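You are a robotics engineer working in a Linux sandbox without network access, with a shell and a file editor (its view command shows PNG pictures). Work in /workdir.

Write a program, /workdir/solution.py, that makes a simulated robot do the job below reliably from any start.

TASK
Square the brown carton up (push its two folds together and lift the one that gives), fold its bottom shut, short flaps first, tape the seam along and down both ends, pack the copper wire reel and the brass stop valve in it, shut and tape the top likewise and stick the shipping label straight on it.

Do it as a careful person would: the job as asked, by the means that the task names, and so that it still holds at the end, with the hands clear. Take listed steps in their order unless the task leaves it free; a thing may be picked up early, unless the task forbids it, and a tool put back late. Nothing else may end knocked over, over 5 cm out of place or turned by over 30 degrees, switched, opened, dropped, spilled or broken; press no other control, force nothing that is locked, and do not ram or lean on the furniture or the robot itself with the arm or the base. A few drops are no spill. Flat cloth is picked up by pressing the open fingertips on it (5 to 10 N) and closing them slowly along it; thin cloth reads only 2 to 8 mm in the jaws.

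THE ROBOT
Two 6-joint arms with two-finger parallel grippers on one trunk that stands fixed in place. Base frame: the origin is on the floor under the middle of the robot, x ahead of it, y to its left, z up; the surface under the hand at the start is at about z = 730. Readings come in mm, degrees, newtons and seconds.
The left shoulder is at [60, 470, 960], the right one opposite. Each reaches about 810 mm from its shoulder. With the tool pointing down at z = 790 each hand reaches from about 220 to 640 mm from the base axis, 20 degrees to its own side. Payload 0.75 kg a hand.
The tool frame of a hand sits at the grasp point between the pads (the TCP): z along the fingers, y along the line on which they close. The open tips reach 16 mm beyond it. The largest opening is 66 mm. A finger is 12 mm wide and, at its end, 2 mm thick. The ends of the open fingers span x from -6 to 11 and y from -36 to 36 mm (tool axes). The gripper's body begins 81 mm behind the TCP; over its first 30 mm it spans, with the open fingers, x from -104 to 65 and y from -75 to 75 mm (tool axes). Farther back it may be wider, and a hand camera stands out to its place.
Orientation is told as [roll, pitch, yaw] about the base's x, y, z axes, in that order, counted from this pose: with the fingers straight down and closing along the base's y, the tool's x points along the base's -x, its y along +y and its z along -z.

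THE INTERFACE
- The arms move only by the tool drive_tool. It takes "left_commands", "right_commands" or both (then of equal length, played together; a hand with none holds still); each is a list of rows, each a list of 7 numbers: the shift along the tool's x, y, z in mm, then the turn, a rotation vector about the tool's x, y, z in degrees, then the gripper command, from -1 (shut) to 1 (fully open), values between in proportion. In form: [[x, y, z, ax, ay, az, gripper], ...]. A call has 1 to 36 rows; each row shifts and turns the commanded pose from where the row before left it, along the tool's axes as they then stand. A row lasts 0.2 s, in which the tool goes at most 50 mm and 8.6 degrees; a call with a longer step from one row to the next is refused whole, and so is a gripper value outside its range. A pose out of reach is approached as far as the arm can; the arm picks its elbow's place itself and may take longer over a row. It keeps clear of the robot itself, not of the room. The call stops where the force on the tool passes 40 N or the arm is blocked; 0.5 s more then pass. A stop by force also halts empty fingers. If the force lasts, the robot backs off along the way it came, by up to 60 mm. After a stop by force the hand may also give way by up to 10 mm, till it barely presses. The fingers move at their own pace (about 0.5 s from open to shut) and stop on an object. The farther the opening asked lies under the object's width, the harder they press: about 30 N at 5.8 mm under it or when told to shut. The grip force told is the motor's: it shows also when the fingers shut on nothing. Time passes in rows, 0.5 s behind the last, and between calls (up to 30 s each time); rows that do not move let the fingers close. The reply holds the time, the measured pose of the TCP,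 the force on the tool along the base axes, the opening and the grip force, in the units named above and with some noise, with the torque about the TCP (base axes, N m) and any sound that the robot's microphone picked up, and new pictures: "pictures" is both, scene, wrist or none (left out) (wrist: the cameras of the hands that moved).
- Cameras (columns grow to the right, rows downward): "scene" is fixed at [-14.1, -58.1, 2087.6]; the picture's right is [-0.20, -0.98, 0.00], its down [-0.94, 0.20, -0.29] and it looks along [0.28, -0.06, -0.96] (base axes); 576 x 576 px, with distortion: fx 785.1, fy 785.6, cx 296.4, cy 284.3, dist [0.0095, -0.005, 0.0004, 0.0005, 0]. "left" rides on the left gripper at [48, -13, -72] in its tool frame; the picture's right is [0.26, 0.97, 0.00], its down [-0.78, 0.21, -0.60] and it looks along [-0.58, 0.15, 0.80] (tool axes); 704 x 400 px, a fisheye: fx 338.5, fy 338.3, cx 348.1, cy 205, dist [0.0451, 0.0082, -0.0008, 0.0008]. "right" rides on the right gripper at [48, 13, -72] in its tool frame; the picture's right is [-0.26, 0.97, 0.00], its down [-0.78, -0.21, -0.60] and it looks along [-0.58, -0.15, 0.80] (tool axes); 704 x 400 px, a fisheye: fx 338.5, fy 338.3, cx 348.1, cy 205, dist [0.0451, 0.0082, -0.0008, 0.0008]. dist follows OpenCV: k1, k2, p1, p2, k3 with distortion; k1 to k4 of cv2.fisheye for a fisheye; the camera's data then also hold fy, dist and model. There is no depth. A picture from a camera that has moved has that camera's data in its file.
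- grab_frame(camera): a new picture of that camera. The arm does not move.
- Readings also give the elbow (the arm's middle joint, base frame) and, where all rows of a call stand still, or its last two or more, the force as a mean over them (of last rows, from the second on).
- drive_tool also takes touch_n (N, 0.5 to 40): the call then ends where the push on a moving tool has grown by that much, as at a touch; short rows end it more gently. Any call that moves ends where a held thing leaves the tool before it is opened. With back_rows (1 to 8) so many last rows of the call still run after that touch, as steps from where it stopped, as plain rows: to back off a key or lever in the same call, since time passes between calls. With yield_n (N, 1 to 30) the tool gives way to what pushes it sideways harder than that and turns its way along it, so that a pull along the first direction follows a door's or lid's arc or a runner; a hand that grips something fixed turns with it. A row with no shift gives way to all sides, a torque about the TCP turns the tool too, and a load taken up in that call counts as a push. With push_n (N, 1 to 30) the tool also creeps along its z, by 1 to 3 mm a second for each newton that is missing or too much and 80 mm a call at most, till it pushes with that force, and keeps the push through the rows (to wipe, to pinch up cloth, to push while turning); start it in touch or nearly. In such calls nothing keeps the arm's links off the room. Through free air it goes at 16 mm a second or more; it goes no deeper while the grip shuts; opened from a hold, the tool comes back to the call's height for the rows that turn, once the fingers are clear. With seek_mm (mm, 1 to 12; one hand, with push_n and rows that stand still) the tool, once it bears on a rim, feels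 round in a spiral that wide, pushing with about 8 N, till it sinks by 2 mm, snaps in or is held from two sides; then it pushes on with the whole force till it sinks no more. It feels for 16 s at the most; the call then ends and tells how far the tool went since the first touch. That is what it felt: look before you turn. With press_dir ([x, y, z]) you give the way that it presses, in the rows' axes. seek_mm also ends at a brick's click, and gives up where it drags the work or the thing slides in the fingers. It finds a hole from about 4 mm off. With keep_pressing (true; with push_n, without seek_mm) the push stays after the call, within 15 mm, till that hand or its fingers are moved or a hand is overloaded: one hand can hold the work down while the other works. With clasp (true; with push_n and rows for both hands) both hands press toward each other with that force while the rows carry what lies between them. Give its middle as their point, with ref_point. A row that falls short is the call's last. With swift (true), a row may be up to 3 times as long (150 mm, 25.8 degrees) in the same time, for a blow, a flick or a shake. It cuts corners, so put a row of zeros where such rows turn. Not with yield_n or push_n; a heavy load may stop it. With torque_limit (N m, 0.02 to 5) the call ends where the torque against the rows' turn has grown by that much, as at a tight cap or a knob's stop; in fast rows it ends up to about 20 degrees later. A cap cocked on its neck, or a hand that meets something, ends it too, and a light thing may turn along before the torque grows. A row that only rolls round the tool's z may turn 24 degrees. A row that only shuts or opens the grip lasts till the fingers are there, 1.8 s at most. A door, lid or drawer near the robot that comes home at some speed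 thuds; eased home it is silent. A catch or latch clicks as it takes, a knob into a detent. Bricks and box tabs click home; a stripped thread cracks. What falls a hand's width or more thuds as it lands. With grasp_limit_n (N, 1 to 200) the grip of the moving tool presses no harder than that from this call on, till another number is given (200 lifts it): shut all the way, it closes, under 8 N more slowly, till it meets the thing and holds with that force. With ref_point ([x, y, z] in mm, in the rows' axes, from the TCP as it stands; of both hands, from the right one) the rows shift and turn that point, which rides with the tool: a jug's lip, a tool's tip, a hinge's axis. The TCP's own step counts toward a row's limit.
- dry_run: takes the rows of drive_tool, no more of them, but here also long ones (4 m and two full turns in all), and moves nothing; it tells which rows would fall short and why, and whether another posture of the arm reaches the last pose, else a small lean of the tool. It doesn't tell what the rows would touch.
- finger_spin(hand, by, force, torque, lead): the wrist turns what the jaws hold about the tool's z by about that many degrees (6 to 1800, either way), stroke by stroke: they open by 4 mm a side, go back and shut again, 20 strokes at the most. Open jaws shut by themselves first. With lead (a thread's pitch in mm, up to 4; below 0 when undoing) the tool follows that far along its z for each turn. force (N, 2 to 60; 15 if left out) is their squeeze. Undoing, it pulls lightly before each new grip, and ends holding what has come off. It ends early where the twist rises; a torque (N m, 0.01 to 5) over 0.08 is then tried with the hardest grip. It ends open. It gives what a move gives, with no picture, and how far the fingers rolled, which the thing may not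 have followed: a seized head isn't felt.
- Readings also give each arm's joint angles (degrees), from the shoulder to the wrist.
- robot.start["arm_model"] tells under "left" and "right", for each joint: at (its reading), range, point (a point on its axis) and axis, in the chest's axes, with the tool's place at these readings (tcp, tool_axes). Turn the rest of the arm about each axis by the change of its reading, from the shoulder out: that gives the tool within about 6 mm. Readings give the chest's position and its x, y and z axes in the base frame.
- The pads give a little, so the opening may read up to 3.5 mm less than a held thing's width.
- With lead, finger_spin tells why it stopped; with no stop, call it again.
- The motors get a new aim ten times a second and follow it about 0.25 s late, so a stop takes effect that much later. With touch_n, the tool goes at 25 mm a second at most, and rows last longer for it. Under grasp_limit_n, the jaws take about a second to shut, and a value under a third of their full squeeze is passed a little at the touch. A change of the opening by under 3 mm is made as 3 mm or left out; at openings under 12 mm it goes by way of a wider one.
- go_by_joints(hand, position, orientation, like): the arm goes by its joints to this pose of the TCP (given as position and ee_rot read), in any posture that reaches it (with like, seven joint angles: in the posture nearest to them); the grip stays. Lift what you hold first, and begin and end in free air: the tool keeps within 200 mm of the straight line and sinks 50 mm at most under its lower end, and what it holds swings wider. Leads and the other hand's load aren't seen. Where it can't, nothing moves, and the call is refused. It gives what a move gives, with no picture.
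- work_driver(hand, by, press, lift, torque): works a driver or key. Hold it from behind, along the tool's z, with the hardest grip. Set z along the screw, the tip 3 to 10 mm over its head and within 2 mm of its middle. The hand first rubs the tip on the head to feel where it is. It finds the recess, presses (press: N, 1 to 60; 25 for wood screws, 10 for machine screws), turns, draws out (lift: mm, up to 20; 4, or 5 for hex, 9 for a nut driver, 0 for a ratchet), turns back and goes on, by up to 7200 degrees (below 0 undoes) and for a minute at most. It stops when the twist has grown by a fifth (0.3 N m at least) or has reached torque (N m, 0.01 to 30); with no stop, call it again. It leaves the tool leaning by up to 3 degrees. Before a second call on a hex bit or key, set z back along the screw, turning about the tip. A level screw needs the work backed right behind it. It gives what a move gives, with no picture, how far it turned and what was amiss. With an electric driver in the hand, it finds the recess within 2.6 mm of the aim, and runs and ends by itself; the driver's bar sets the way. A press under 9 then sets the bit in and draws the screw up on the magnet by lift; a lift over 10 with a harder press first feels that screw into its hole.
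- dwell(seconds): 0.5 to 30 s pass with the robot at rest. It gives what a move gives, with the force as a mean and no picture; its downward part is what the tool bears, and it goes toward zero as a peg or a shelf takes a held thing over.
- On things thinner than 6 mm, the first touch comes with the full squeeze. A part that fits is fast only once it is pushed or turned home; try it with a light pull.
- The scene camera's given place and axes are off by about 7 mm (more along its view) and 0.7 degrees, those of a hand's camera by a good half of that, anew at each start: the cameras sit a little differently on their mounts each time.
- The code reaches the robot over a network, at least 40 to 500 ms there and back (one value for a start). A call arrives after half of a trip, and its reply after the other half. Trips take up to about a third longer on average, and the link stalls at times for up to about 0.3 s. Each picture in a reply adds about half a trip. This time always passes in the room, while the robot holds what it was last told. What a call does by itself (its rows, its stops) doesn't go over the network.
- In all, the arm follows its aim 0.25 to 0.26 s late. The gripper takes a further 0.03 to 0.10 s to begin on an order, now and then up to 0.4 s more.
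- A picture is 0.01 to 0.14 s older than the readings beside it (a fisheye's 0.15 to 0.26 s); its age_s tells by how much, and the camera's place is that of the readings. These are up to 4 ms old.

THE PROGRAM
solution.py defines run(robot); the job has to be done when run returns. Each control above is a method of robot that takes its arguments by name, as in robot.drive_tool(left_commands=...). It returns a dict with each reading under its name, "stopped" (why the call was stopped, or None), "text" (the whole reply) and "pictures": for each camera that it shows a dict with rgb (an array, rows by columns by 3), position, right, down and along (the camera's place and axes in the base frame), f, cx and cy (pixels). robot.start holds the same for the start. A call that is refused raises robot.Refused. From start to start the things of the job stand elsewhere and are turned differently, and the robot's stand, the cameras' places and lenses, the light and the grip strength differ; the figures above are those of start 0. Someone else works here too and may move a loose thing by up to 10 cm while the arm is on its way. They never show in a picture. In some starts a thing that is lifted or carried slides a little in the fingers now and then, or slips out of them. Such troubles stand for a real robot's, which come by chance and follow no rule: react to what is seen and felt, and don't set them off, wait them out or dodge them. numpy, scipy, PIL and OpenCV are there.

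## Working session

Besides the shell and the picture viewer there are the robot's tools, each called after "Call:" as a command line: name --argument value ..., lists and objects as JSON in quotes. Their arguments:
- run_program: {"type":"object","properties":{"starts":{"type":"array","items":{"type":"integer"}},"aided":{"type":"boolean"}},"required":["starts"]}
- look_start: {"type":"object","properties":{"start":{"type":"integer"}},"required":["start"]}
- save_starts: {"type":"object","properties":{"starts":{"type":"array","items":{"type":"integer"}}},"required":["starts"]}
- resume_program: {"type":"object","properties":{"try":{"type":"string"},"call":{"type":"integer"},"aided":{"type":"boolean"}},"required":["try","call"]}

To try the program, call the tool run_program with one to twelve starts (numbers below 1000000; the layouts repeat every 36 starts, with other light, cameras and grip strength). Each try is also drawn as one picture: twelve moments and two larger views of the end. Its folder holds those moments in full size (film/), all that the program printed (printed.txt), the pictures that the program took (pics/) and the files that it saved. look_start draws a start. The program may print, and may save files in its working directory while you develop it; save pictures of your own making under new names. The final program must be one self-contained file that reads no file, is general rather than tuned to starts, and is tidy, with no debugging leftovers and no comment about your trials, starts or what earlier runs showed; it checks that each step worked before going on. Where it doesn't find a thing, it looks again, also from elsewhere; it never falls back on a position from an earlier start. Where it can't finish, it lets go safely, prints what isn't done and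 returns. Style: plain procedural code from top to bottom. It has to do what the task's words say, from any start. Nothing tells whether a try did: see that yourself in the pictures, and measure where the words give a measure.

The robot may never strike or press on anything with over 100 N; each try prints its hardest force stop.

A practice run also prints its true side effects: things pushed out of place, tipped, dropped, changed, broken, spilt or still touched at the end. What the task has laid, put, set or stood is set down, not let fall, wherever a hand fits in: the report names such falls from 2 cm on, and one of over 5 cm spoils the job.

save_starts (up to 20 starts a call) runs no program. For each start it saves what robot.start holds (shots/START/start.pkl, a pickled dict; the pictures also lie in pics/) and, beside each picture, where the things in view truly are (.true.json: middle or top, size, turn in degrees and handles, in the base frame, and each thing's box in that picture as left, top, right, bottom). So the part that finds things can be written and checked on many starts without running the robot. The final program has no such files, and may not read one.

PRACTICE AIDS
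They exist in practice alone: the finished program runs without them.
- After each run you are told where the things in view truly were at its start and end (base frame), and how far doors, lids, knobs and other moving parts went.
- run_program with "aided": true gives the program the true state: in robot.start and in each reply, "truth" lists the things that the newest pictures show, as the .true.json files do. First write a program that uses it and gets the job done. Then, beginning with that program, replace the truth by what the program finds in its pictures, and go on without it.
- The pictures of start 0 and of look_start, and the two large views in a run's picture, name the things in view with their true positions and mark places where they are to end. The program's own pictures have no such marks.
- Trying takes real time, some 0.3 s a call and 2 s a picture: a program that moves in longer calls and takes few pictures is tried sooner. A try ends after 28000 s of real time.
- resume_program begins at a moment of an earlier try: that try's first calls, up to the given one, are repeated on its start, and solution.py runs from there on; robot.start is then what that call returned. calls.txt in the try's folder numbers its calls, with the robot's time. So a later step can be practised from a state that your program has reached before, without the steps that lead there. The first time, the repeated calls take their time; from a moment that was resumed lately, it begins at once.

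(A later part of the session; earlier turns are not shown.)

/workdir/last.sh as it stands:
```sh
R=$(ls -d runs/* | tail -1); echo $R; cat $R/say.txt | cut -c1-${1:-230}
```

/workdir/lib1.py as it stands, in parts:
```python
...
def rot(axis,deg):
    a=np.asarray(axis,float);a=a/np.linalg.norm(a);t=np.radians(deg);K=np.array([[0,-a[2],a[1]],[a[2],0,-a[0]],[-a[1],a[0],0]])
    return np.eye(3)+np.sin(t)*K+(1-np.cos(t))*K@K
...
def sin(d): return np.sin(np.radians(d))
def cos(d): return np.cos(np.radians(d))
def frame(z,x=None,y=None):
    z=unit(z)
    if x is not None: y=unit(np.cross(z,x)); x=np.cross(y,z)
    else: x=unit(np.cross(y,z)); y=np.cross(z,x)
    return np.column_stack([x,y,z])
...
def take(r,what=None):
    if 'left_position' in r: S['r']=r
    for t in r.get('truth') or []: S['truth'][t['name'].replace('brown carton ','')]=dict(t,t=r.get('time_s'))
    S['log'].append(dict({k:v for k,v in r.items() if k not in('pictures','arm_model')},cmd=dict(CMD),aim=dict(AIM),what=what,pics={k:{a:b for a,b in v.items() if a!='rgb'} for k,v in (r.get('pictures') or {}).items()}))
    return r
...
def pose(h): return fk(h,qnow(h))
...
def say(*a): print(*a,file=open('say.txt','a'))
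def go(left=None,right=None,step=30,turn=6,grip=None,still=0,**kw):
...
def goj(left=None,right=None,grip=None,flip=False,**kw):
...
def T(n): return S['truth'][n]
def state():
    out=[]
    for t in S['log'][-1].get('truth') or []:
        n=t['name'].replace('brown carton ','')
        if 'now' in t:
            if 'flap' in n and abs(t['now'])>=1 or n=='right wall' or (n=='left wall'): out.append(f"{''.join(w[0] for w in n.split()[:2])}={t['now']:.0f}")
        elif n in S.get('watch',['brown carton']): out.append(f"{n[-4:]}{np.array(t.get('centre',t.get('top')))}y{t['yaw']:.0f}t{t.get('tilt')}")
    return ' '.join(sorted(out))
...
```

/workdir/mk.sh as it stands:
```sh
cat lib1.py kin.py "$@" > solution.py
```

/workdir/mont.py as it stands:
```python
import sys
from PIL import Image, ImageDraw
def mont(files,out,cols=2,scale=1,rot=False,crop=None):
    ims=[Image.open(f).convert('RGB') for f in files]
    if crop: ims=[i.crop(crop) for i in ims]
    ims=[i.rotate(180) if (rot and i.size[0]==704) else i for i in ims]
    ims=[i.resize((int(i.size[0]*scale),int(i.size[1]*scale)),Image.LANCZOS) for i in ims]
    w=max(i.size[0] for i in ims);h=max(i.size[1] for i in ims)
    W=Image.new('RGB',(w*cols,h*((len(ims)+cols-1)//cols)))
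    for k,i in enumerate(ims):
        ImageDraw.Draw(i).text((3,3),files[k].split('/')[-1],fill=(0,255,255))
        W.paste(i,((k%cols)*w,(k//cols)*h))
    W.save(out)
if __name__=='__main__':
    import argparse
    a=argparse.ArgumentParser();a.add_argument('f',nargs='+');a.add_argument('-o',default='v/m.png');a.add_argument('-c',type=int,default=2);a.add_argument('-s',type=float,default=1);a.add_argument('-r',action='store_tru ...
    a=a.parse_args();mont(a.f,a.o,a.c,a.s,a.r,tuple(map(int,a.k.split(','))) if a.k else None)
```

```bash
cd /workdir && sh last.sh | cut -c1-150; python3 mont.py $(ls $(ls -d runs/* | tail -1)/pics/*left.png | tail -n 6) -r
```

```text
runs/021_start1
#1 23.9  |r [ 397. -268. 1064.] e[-1.  4. -6.] F[ 9.  4. -1.] w22  lw=2 rw=2
#2 27.7  |r [ 368. -303. 1064.] e[ 1.  2. -4.] F[ 6.  5. -2.] w22  lw=2 rw=2
#3 29.4  |l [465.  10. 803.] e[3. 0. 0.] F[ 2. -0.  2.] w66  lw=2 rw=2
#4 31.1  |l [465.  10. 757.] e[ 4. -1.  5.] F[-6.  7.  9.] w66  lw=2 rw=2
#5 34.4  |r [ 195. -173.  943.] e[-2. -2. -4.] F[ 0. -4. -4.] w22  lw=2 rw=2
#6 37.7 press -46 |r [ 195. -173.  901.] e[ 2. -1.  2.] F[-2. -1. 10.] w22  lw=2
   gun [269.0, -171.0, 815.0] t90 [666.0, 965.0] tool: c[-29.  18. 109.] h[-7. -0. 17.] w21.7 M[-0.11, -0.27, -0.23]
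#8 42.2  |r [ 279. -173.  928.] e[ 2. -1.  1.] F[-1. -1. -1.] w22  lw=2
   gun [338.0, -171.0, 832.0] t90 [674.0, 990.0] tool: c[-29.  17. 108.] h[-7. -0. 17.] w21.7 M[-0.07, -0.5, -0.01]
#9 45.4  |r [ 299. -173.  980.] e[ 0. -2. -8.] F[ 1.  1. -9.] w22  lw=2
#11 47.2  |r [ 228. -173.  980.] e[-2. -2. -7.] F[ 0.  5. -5.] w22  lw=2
#12 50.5 press -35 |r [ 228. -173.  936.] e[ 2.  1. -1.] F[-2.  2.  4.] w22  lw=2
   gun [285.0, -169.0, 835.0] t90 [676.0, 995.0] tool: c[-29.  16. 108.] h[-7. -1. 17.] w21.7 M[-0.05, -0.6, -0.13]
#14 55.3  |r [ 316. -173.  958.] e[ 2. -0. -0.] F[-3. -5.  2.] w22  lw=2
   gun [360.0, -171.0, 852.0] t90 [688.0, 1016.0] tool: c[-30.  14. 108.] h[-7. -0. 17.] w21.7 M[0.15, -0.73, 0.11]
#15 58.4  |r [ 336. -173. 1012.] e[ -1.  -1. -10.] F[ 1.  2. -8.] w22  lw=2
#17 60.0  |r [ 303. -173. 1027.] e[-1. -1. -8.] F[ 0.  2. -8.] w22  lw=2
#18 63.5 press -15 |r [ 303. -173.  981.] e[ 5. -0.  2.] F[-1. -0.  8.] w22  lw=2
   gun [329.0, -171.0, 872.0] t90 [706.0, 1037.0] tool: c[-29.  13. 108.] h[-7. -1. 17.] w21.8 M[-0.09, -0.54, -0.06]
#20 68.2  |r [ 397. -173.  992.] e[ 2. -1.  4.] F[-6. -5.  3.] w22  lw=2
   gun [405.0, -170.0, 883.0] t90 [720.0, 1046.0] tool: c[-30.  11. 109.] h[-8. -1. 17.] w22.0 M[0.01, -0.66, 0.03]
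#21 71.4  |r [ 417. -173. 1048.] e[ 1. -0. -6.] F[-7. -7. -8.] w22  lw=2
```

View /workdir/v/m.png

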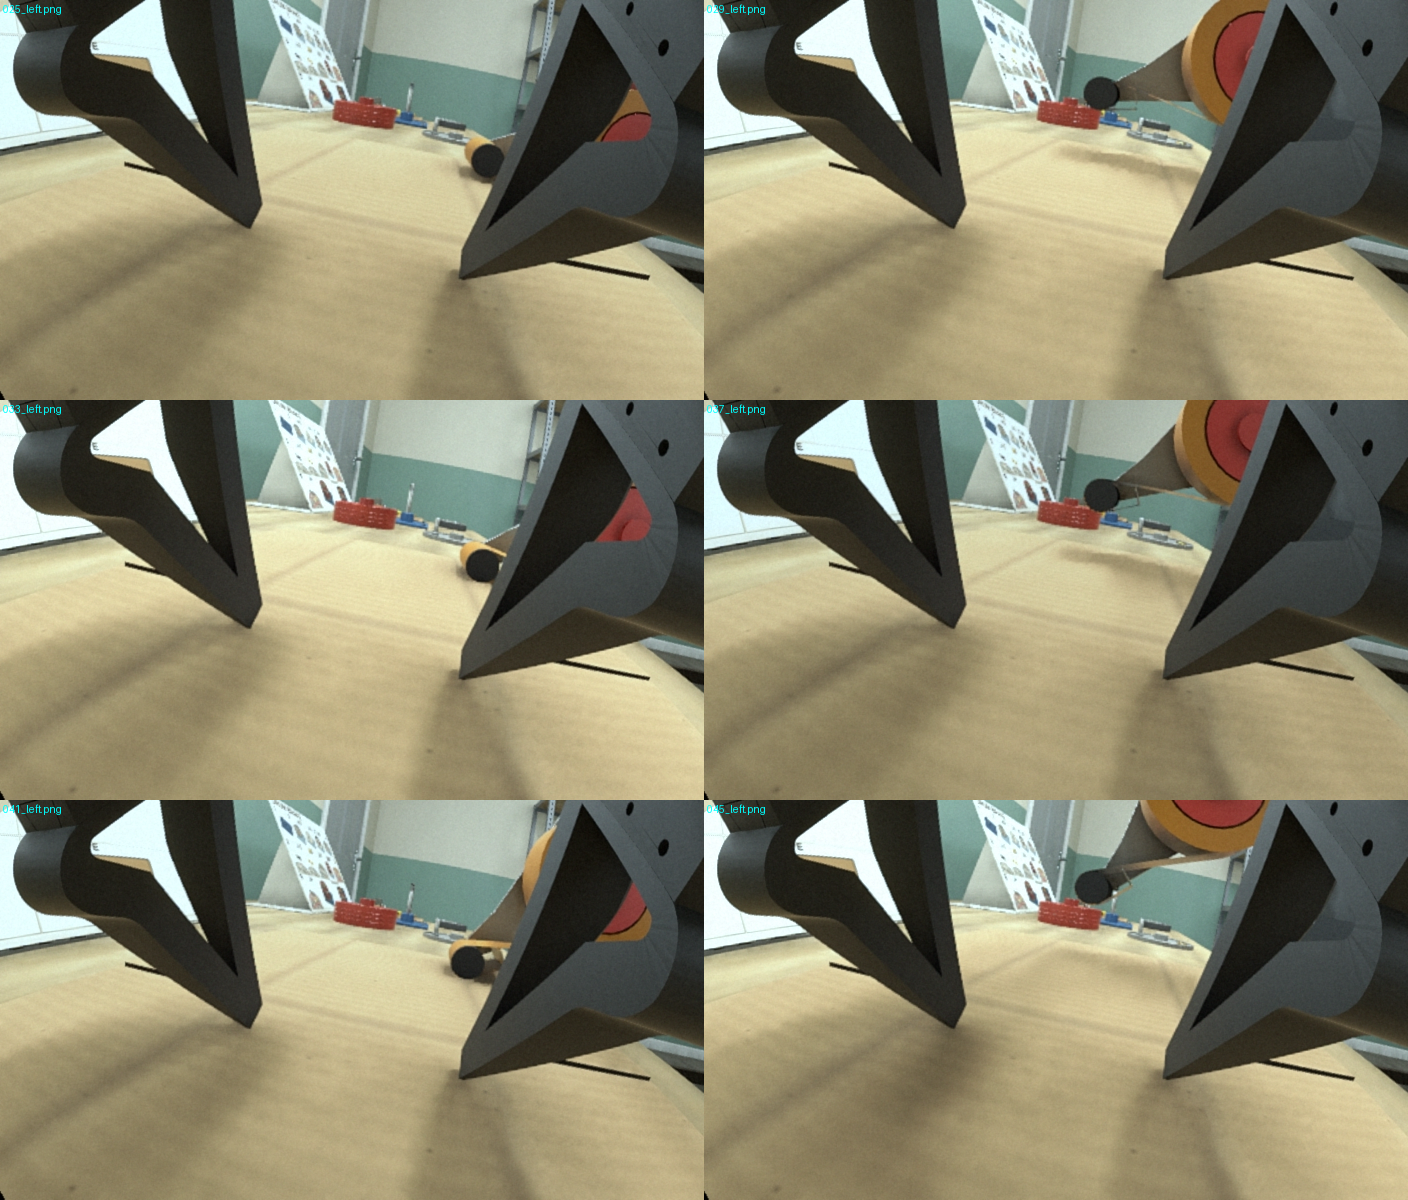

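```bash
cd /workdir
cat > e12.py <<'E'
def main(robot):
    t=T('brown carton'); a=t['yaw']; u=np.array([cos(a),sin(a),0]); v=np.cross(Z,u)
    c=np.array([*t['centre'][:2],TABLE]); A=c-110*u+7*Z; C=c+260*u+9.5*Z
    def hands(M,e,n,gap,bl,br):
        RL=frame(cos(bl)*e-sin(bl)*n,x=-sin(bl)*e-cos(bl)*n);RR=frame(-cos(br)*e-sin(br)*n,x=sin(br)*e-cos(br)*n)
        return (M-e*gap/2-RL@[-3,0,16],RL),(M+e*gap/2-RR@[-3,0,16],RR)
    diag=lambda th:np.sqrt(220**2+150**2+2*220*150*cos(th))
    def report():
        pl,Rl=pose('left');pr,Rr=pose('right');d=np.linalg.norm(pl+Rl@[-3,0,16]-pr-Rr@[-3,0,16]);say(f'      gap {d:.1f} diag {diag(T("left wall")["now"]):.1f} th {T("left wall")["now"]}')
    M=(A+C)/2-6*v
    goj(*hands(M+130*Z,u,Z,390,65,65),grip={'left':0.2,'right':0.2},pictures='both')
    go(*hands(M+25*Z,u,Z,388,65,65),step=20)
    go(*hands(M,u,Z,384,65,65),step=6)
    go(*hands(M,u,Z,350,65,65),step=4,lead=False)
    def path(rows,**kw):
        W=[]
        for th,od,el,h,roll,bl,br,dx in rows:
            Rr=rot(-u,roll); e=cos(el)*u+sin(el)*Z; n=Rr@(cos(el)*Z-sin(el)*u)
            W.append(hands(M+h*Z+dx*X,e,n,diag(th)-2*od,bl,br))
        go([w[0] for w in W],[w[1] for w in W],**kw);report()
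    path([(2,27,0,0,0,65,65,0)],step=4,lead=False)
    path([(10,27,4,14,0,65,65,0),(20,26,9,28,0,65,65,0)],step=4,lead=False)
    path([(40,22,16,50,0,65,65,0),(60,16,24,68,0,60,65,0)],step=8,pictures='both')
    path([(70,14,15,100,0,45,55,-20),(75,13,0,150,0,30,35,-50)],step=12,turn=4,pictures='both')
    path([(75,13,0,170,45,25,25,-70),(75,13,0,150,90,20,20,-80)],step=12,turn=4,pictures='both')
    path([(75,13,0,126,90,20,20,-80),(100,11,0,126,90,20,20,-80)],step=8,pictures='both')
    for th in (110,120,130):
        path([(th,10,0,126,90,20,20,-80)],step=6,still=3)
    for th in (115,100,90):
        path([(th,6,0,119,90,20,20,-80)],step=6,still=2)
    path([(70,0,0,119,90,20,20,-80)],step=6,still=3,pictures='both')
    for i in range(2): take(robot.dwell(seconds=10));say(state())
E
sh mk.sh e12.py
```

```text
(no output)
```

Call:
run_program --starts '[1]' --aided true

```text
start 1: the program ran to its end; ended at 65 s after 19 calls; force stops 0; side effects: carton right is still touched; carton left is still touched; carton does not stay where it was left; picture: runs/022_start1/film.png
truly, at the start (base frame, mm): brown carton middle [470.0, 20.0, 732.0], turned -90.0 degrees; copper wire reel middle [317.0, 237.0, 749.0], turned 128.0 degrees; brown carton inside top [425.0, 20.0, 808.0], turned -90.0 degrees; brass stop valve middle [433.0, 316.0, 750.0], turned -51.0 degrees; shipping label middle [565.0, 255.0, 805.0], turned -90.0 degrees; brown carton front bottom flap middle [381.0, 20.0, 732.0], turned to 0.0 degrees (shut 90.0, open 0.0); brown carton left bottom flap middle [385.0, 55.0, 738.0], turned to 0.0 degrees (shut 90.0, open 0.0); brown carton back bottom flap middle [381.0, -130.0, 741.0], turned to 0.0 degrees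 (shut 90.0, open 0.0); brown carton left wall middle [470.0, 55.0, 738.0], turned to 2.0 degrees (shut 90.0, open 0.0); brown carton back wall middle [470.0, -130.0, 741.0], turned to 178.0 degrees (shut 90.0, open 0.0); terminal block middle [407.0, 433.0, 748.0], turned -90.0 degrees; terminal cover middle [531.0, 436.0, 751.0], turned -90.0 degrees; brown carton left top flap middle [555.0, 55.0, 738.0], turned to 0.0 degrees (shut 90.0, open 0.0); brown carton front top flap middle [559.0, 20.0, 732.0], turned to 0.0 degrees (shut 90.0, open 0.0); shaft cap middle [469.0, 475.0, 746.0], turned -90.0 degrees; label feeder middle [591.0, 255.0, 767.0], turned -90.0 degrees
truly, at the end (base frame, mm): brown carton middle [399.0, 1.0, 780.0], turned -94.0 degrees; copper wire reel middle [317.0, 237.0, 749.0], turned 128.0 degrees; brass stop valve middle [433.0, 316.0, 750.0], turned -51.0 degrees; shipping label middle [565.0, 255.0, 805.0], turned -90.0 degrees; brown carton left wall middle [403.0, 47.0, 884.0], turned to 70.5 degrees (shut 90.0, open 0.0); brown carton left bottom flap middle [318.0, 53.0, 884.0], turned to 0.0 degrees (shut 90.0, open 0.0); brown carton right wall middle [388.0, -153.0, 785.0], turned to 70.5 degrees (shut 90.0, open 0.0); brown carton back wall middle [391.0, -107.0, 888.0], turned to 109.5 degrees (shut 90.0, open 0.0); brown carton right top flap middle [473.0, -159.0, 785.0], turned to 0.9 degrees (shut 90.0, open 0.0); brown carton left top flap middle [487.0, 40.0, 884.0], turned to 0.0 degrees (shut 90.0, open 0.0); brown carton right bottom flap middle [303.0, -147.0, 784.0], turned to -0.0 degrees (shut 90.0, open 0.0); brown carton back top flap middle [480.0, -114.0, 888.0], turned to 0.0 degrees (shut 90.0, open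 0.0); brown carton back bottom flap middle [303.0, -101.0, 888.0], turned to 0.0 degrees (shut 90.0, open 0.0); brown carton front bottom flap middle [311.0, 8.0, 780.0], turned to 0.2 degrees (shut 90.0, open 0.0); brown carton front top flap middle [488.0, -6.0, 780.0], turned to 1.1 degrees (shut 90.0, open 0.0); red tape gun middle [494.0, -359.0, 759.0], turned 4.0 degrees
truly, parts that move: brown carton front bottom flap turns from 90 (shut) to 0 (open) degrees: 0 at the start, 0 to 0.2 on the way, 0.2 at the end; brown carton left bottom flap turns from 90 (shut) to 0 (open) degrees: 0 at the start, 0 to 0 on the way, 0 at the end; brown carton back bottom flap turns from 90 (shut) to 0 (open) degrees: 0 at the start, 0 to 0 on the way, 0 at the end; brown carton left wall turns from 90 (shut) to 0 (open) degrees: 2 at the start, 2 to 135 on the way, 70.5 at the end; brown carton back wall turns from 90 (shut) to 0 (open) degrees: 178 at the start, 45 to 178 on the way, 109.5 at the end; brown carton left top flap turns from 90 (shut) to 0 (open) degrees: 0 at the start, 0 to 0 on the way, 0 at the end; brown carton front top flap turns from 90 (shut) to 0 (open) degrees: 0 at the start, 0 to 1.4 on the way, 1.1 at the end; brown carton right wall turns from 90 (shut) to 0 (open) degrees: 2 at the start, 2 to 135 on the way, 70.5 at the end
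```

```bash
cd /workdir && sh last.sh; cp $(ls -d runs/* | tail -1)/film.png v/m.png
```

```text
runs/022_start1
#1 3.9  |l [464. 149. 881.] e[-2. -1. -3.] F[-1.  2.  3.] w40 |r [ 464. -259.  881.] e[-2. -1. -3.] F[ 7.  2. -3.] w40  lw=2 rton[470.  20. 732.]y-90t0 rw=2
#2 6.1  |l [464. 148. 776.] e[-2. -0. -2.] F[ 0. -0.  3.] w40 |r [ 464. -258.  776.] e[-2.  2. -2.] F[ 1. -0.  2.] w40  lw=2 rton[470.  20. 732.]y-90t0 rw=2
#3 7.8  |l [464. 146. 751.] e[ 0. -0. -1.] F[-5.  3.  3.] w40 |r [ 464. -256.  751.] e[-3.  6. -1.] F[-5. -1.  4.] w40  lw=2 rton[470.  20. 732.]y-90t0 rw=2
#4 9.4  |l [464. 129. 751.] e[ 8. 10. -1.] F[-6.  9.  5.] w40 |r [ 464. -239.  751.] e[ 3. -7. -1.] F[-6. -8.  4.] w40  lw=2 rton[472.  23. 732.]y-91t0 rw=2
#5 11.1  |l [464. 112. 751.] e[19. 28. -1.] F[-7. 18.  9.] w40 |r [ 464. -222.  751.] e[ 12. -24.  -2.] F[ -5. -15.   7.] w40  lw=2 rton[482.  23. 732.]y-91t0 rw=2
      gap 367.8 diag 369.9 th 2.0
#6 14.8  |l [464. 111. 753.] e[23. 26. -1.] F[-7. 15. 13.] w40 |r [ 464. -217.  805.] e[  8. -29. -17.] F[  1. -11.  -4.] w40  lw=14 rton[487.  18. 735.]y-91t1 rw=14
      gap 365.6 diag 367.3 th 14.0
#7 17.7  |l [464.  92. 754.] e[22. 19. 13.] F[-13.  16.  24.] w40 |r [ 464. -191.  881.] e[ 4. -9.  0.] F[-6. -7.  2.] w40  ft=1 lw=66 rton[487. -12. 744.]y-92t6 rw=66
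      gap 311.9 diag 311.8 th 66.5
#8 21.4  |l [414.  96. 894.] e[ 2.  4. -9.] F[ 6. -1. -5.] w40 |r [ 414. -205.  895.] e[ 0. -3. -1.] F[ 2. -2.  1.] w40  ft=1 lw=84 rton[427.  -8. 819.]y-90t31 rw=84
      gap 277.5 diag 277.9 th 84.5
#9 27.8  |l [387.  96. 888.] e[ 5.  5. -2.] F[1. 1. 3.] w40 |r [ 387. -206.  888.] e[ 1. -4. -1.] F[-1. -2.  1.] w39  ft=1 lw=76 rt=1 rton[382.  -6. 840.]y-109t41 rw=76
      gap 278.9 diag 294.2 th 76.3
#10 30.3  |l [387.  72. 864.] e[ 5.  3. -3.] F[-4.  5.  4.] w40 |r [ 387. -182.  864.] e[ 1. -0. -1.] F[-5. -4.  3.] w39  ft=1 lw=104 rt=1 rton[406. -24. 806.]y-97t41 rw=104
      gap 224.9 diag 234.4 th 104.0
#11 32.2  |l [387.  61. 864.] e[11.  8.  2.] F[-6. 10.  7.] w41 |r [ 387. -171.  864.] e[0. 1. 2.] F[-6. -5.  6.] w40  ft=1 lw=112 rt=1 rton[410. -27. 808.]y-99t44 rw=112
      gap 206.8 diag 214.4 th 112.2
#12 34.3  |l [387.  48. 864.] e[17. 12.  4.] F[-4. 11.  8.] w41 |r [ 387. -158.  864.] e[2. 1. 3.] F[-3. -4.  6.] w40  ft=1 lw=122 rt=1 rton[414. -34. 809.]y-100t45 rw=122
      gap 186.2 diag 190.3 th 121.7
#13 36.1  |l [387.  35. 864.] e[17. 10.  2.] F[-3.  8.  6.] w40 |r [ 387. -145.  864.] e[2. 0. 1.] F[-5. -6.  4.] w39  ft=1 lw=135 rton[412. -50. 808.]y-102t44 rw=135
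      gap 159.7 diag 155.7 th 135.0
#14 38.2  |l [387.  59. 857.] e[ 2.  3. -5.] F[ 4. -2. -3.] w40 |r [ 387. -169.  857.] e[-2. -1. -1.] F[ 1. -0.  1.] w39  ft=1 lw=120 rton[403. -41. 801.]y-96t39 rw=120
      gap 199.1 diag 196.0 th 119.5
#15 40.1  |l [387.  77. 857.] e[-0.  2. -9.] F[ 5. -3. -7.] w40 |r [ 387. -187.  857.] e[-2. -1. -4.] F[ 3.  1. -3.] w39  ft=1 lw=104 rton[399. -26. 801.]y-97t36 rw=104
      gap 235.3 diag 233.2 th 104.5
#16 41.5  |l [387.  88. 857.] e[-1.  2. -8.] F[ 5. -2. -6.] w40 |r [ 387. -198.  857.] e[-3. -0. -4.] F[ 3.  1. -6.] w39  ft=1 lw=95 rton[396. -17. 804.]y-99t34 rw=95
      gap 257.0 diag 255.0 th 95.1
#17 43.8  |l [387. 114. 857.] e[-1.  2. -6.] F[ 3. -2. -5.] w40 |r [ 387. -224.  857.] e[-1.  0. -3.] F[ 5.  2. -5.] w39  ft=1 lw=71 rton[403.   1. 782.]y-96t27 rw=71
      gap 307.4 diag 304.5 th 70.7
ft=1 lw=70 rton[399.   1. 779.]y-94t26 rw=70
ft=1 lw=70 rton[399.   1. 780.]y-94t26 rw=70
```

View /workdir/v/m.png

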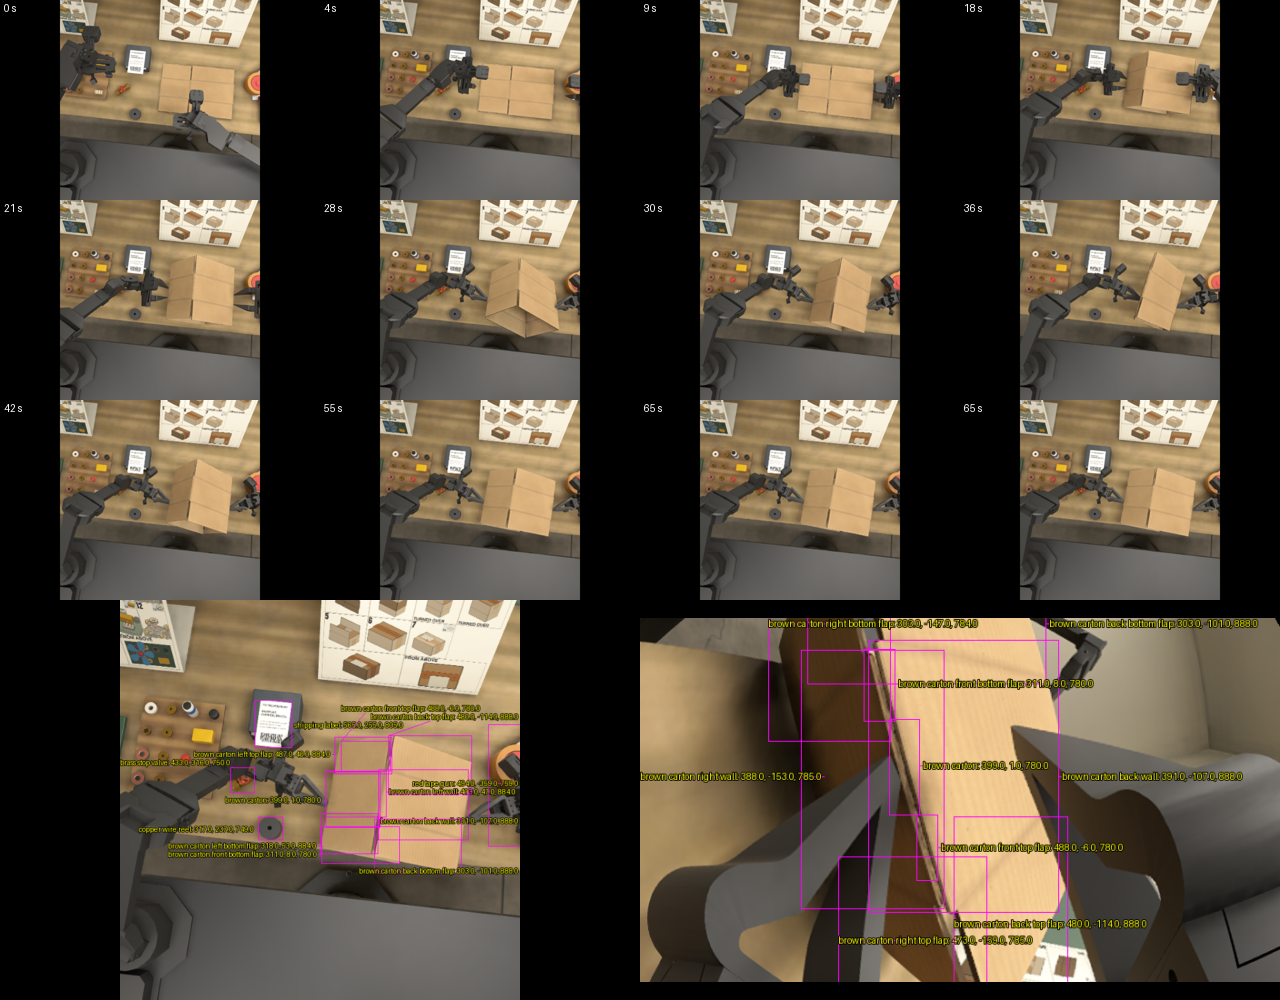

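```bash
cd /workdir; ls; cat lib1.py; cat mk.sh; cat last.sh
```

```text
cam.py
dv.py
e10.py
e11.py
e11b.py
e12.py
e2.py
e3.py
e4.py
e5.py
e6.py
e7.py
e8.py
e9.py
explore1.py
kin.py
last.sh
lib0.py
lib1.py
mk.sh
mont.py
pics
runs
sfm.py
shots
solution.py
start0
stiff.py
t.py
truths.py
v
import numpy as np, pickle
from scipy.spatial.transform import Rotation as Rot
np.set_printoptions(precision=0,suppress=True,linewidth=160)
R0=np.diag([-1.,1,-1]); HANDS=('left','right'); X,Y,Z=np.eye(3); TABLE=730.
def rpy(r,p,y): return Rot.from_euler('xyz',[r,p,y],degrees=True).as_matrix()@R0
def eul(R): return Rot.from_matrix(R@R0).as_euler('xyz',degrees=True)
def rot(axis,deg):
    a=np.asarray(axis,float);a=a/np.linalg.norm(a);t=np.radians(deg);K=np.array([[0,-a[2],a[1]],[a[2],0,-a[0]],[-a[1],a[0],0]])
    return np.eye(3)+np.sin(t)*K+(1-np.cos(t))*K@K
def unit(v): v=np.asarray(v,float); return v/np.linalg.norm(v)
def sin(d): return np.sin(np.radians(d))
def cos(d): return np.cos(np.radians(d))
def frame(z,x=None,y=None):
    z=unit(z)
    if x is not None: y=unit(np.cross(z,x)); x=np.cross(y,z)
    else: x=unit(np.cross(y,z)); y=np.cross(z,x)
    return np.column_stack([x,y,z])
S={'log':[],'truth':{}}; CMD={}; GRIP={}; AIM={}; LEAD={}
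OFF={'left':np.array([-0.22,-0.23,-0.02,1.09,0.2,1.45]),'right':np.array([-0.5,-0.35,0.19,0.85,0.54,-2.23])}
BAND=np.array([.35,.6,.4,.4,.25,.4])
def take(r,what=None):
    if 'left_position' in r: S['r']=r
    for t in r.get('truth') or []: S['truth'][t['name'].replace('brown carton ','')]=dict(t,t=r.get('time_s'))
    S['log'].append(dict({k:v for k,v in r.items() if k not in('pictures','arm_model')},cmd=dict(CMD),aim=dict(AIM),what=what,pics={k:{a:b for a,b in v.items() if a!='rgb'} for k,v in (r.get('pictures') or {}).items()}))
    return r
def save(): pickle.dump(S['log'],open('log.pkl','wb'))
def readpose(h): return np.array(S['r'][h+'_position']), rpy(*S['r'][h+'_ee_rot'])
def qnow(h):
    q=joints(S['r'],h); p=ik(h,*readpose(h),q)
    return (p if p is not None and np.abs(p-q).max()<.5 else q)+OFF[h]
def pose(h): return fk(h,qnow(h))
def aim(h): return fk(h,AIM[h])
def force(h): return np.array(S['r'][h+'_force'])
def sync(h): CMD[h]=readpose(h); AIM[h]=qnow(h); LEAD[h]=np.zeros(6)
def begin(robot):
    S['robot']=robot; take(robot.start)
    for h in HANDS: sync(h); GRIP[h]=float(np.clip(robot.start[h+'_gripper_width']/33-1,-1,1)) if robot.start[h+'_gripper_force']<3 else -1.
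    import os
    if robot.start['time_s']>0:
        import glob
        for f in sorted(glob.glob('/workdir/runs/*/log.pkl'))[::-1]:
            for r in pickle.load(open(f,'rb'))[1:]:
                if r.get('time_s')==robot.start['time_s'] and r.get('left_position')==robot.start['left_position'] and 'aim' in r:
                    CMD.update(r['cmd']);AIM.update(r['aim']);print('resumed from',f);return
def line(a,b,n):
    rv=Rot.from_matrix(a[1].T@b[1]).as_rotvec()
    return [(a[0]+(b[0]-a[0])*k/n, a[1]@Rot.from_rotvec(rv*k/n).as_matrix()) for k in range(1,n+1)]
def nrows(a,b,step,turn):
    return int(max(1,np.ceil(np.linalg.norm(b[0]-a[0])/step),np.ceil(np.degrees(Rot.from_matrix(a[1].T@b[1]).magnitude())/turn)))
def play(Q,tag='',lead=True,**kw):
    """Q: hand -> list of true joint vectors, one per row"""
    pics=kw.pop('pictures',None); N=len(next(iter(Q.values())))
    for k in range(0,N,36):
        args=dict(kw)
        for h in Q:
            rows=[]
            for q in Q[h][k:k+36]:
                if lead: LEAD[h]=np.clip(LEAD[h]+2*(q-AIM[h]),-BAND,BAND)
                AIM[h]=q; a=CMD[h]; b=fk(h,q+LEAD[h]-OFF[h])
                d=a[1].T@(b[0]-a[0]); w=Rot.from_matrix(a[1].T@b[1]).as_rotvec(degrees=True)
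                d*=min(1,49.5/max(np.linalg.norm(d),1e-9)); w*=min(1,8.5/max(np.linalg.norm(w),1e-9))
                CMD[h]=(a[0]+a[1]@d,a[1]@Rot.from_rotvec(w,degrees=True).as_matrix())
                rows.append([*map(float,d),*map(float,w),float(GRIP[h])])
            args[h+'_commands']=rows
        if pics and k+36>=N: args['pictures']=pics
        r=take(S['robot'].drive_tool(**args),(tag,kw))
        if r['stopped']:
            for h in Q: sync(h)
            S['log'][-1].update(cmd=dict(CMD),aim=dict(AIM))
            break
    S['calls']=S.get('calls',0)
    say(f"#{len(S['log'])-1} {r['time_s']} {tag}",*[f"|{h[0]} {fk(h,Q[h][-1])[0]} e{pose(h)[0]-fk(h,Q[h][-1])[0]} F{force(h)} w{r[h+'_gripper_width']:.0f}" for h in Q],(r["stopped"] or "")[:70],state())
    return r
def say(*a): print(*a,file=open('say.txt','a'))
def go(left=None,right=None,step=30,turn=6,grip=None,still=0,**kw):
    ways={h:([w] if isinstance(w,tuple) else w) for h,w in(('left',left),('right',right)) if w is not None}
    m=max([len(w) for w in ways.values()] or [1])
    for h,g in (grip or {}).items(): GRIP[h]=g; ways.setdefault(h,[aim(h)]*m)
    P={h:[aim(h)] for h in ways}
    for i in range(m):
        n=max(nrows(P[h][-1],(np.array(ways[h][i][0],float),ways[h][i][1]),step,turn) for h in ways)
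        for h in ways: P[h]+=line(P[h][-1],(np.array(ways[h][i][0],float),ways[h][i][1]),n)
    Q={}
    for h in ways:
        q=AIM[h];Q[h]=[]
        for p in P[h][1:]+[P[h][-1]]*still:
            q2=ik(h,*p,q)
            if q2 is None or (q2<LO).any() or (q2>HI).any() or np.abs(q2-q).max()>60: raise RuntimeError(f'unreachable {h} {p[0]} {eul(p[1])} {q2} from {q}')
            q=q2;Q[h].append(q)
    return play(Q,**kw)
def goj(left=None,right=None,grip=None,flip=False,**kw):
    G={h:(ik(h,np.array(w[0],float),w[1],flip=flip) if isinstance(w,tuple) else np.array(w,float)) for h,w in(('left',left),('right',right)) if w is not None}
    for h,g in (grip or {}).items(): GRIP[h]=g
    n=2
    while True:
        Q={h:[AIM[h]+(G[h]-AIM[h])*k/n for k in range(n+1)] for h in G};P={h:[fk(h,q) for q in Q[h]] for h in G}
        if all(nrows(a,b,42,7.5)==1 for h in G for a,b in zip(P[h],P[h][1:])): break
        n+=1+n//8
    return play({h:Q[h][1:] for h in Q},**kw)
def snap(*cams):
    for c in cams or ('scene',): r=take(S['robot'].grab_frame(camera=c))
    return r
def T(n): return S['truth'][n]
def state():
    out=[]
    for t in S['log'][-1].get('truth') or []:
        n=t['name'].replace('brown carton ','')
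        if 'now' in t:
            if 'flap' in n and abs(t['now'])>=1 or n=='right wall' or (n=='left wall'): out.append(f"{''.join(w[0] for w in n.split()[:2])}={t['now']:.0f}")
        elif n in S.get('watch',['brown carton']): out.append(f"{n[-4:]}{np.array(t.get('centre',t.get('top')))}y{t['yaw']:.0f}t{t.get('tilt')}")
    return ' '.join(sorted(out))
def tip(p,R): return (p-16*R[:,2],R)
def shift(h,d): p,R=aim(h); return (p+np.array(d,float),R)
def run(robot):
    begin(robot)
    try: main(robot)
    except RuntimeError as e: say('ERROR',e); snap('scene')
    finally: save()
cat lib1.py kin.py "$@" > solution.py
R=$(ls -d runs/* | tail -1); echo $R; cat $R/say.txt | cut -c1-${1:-230}
```

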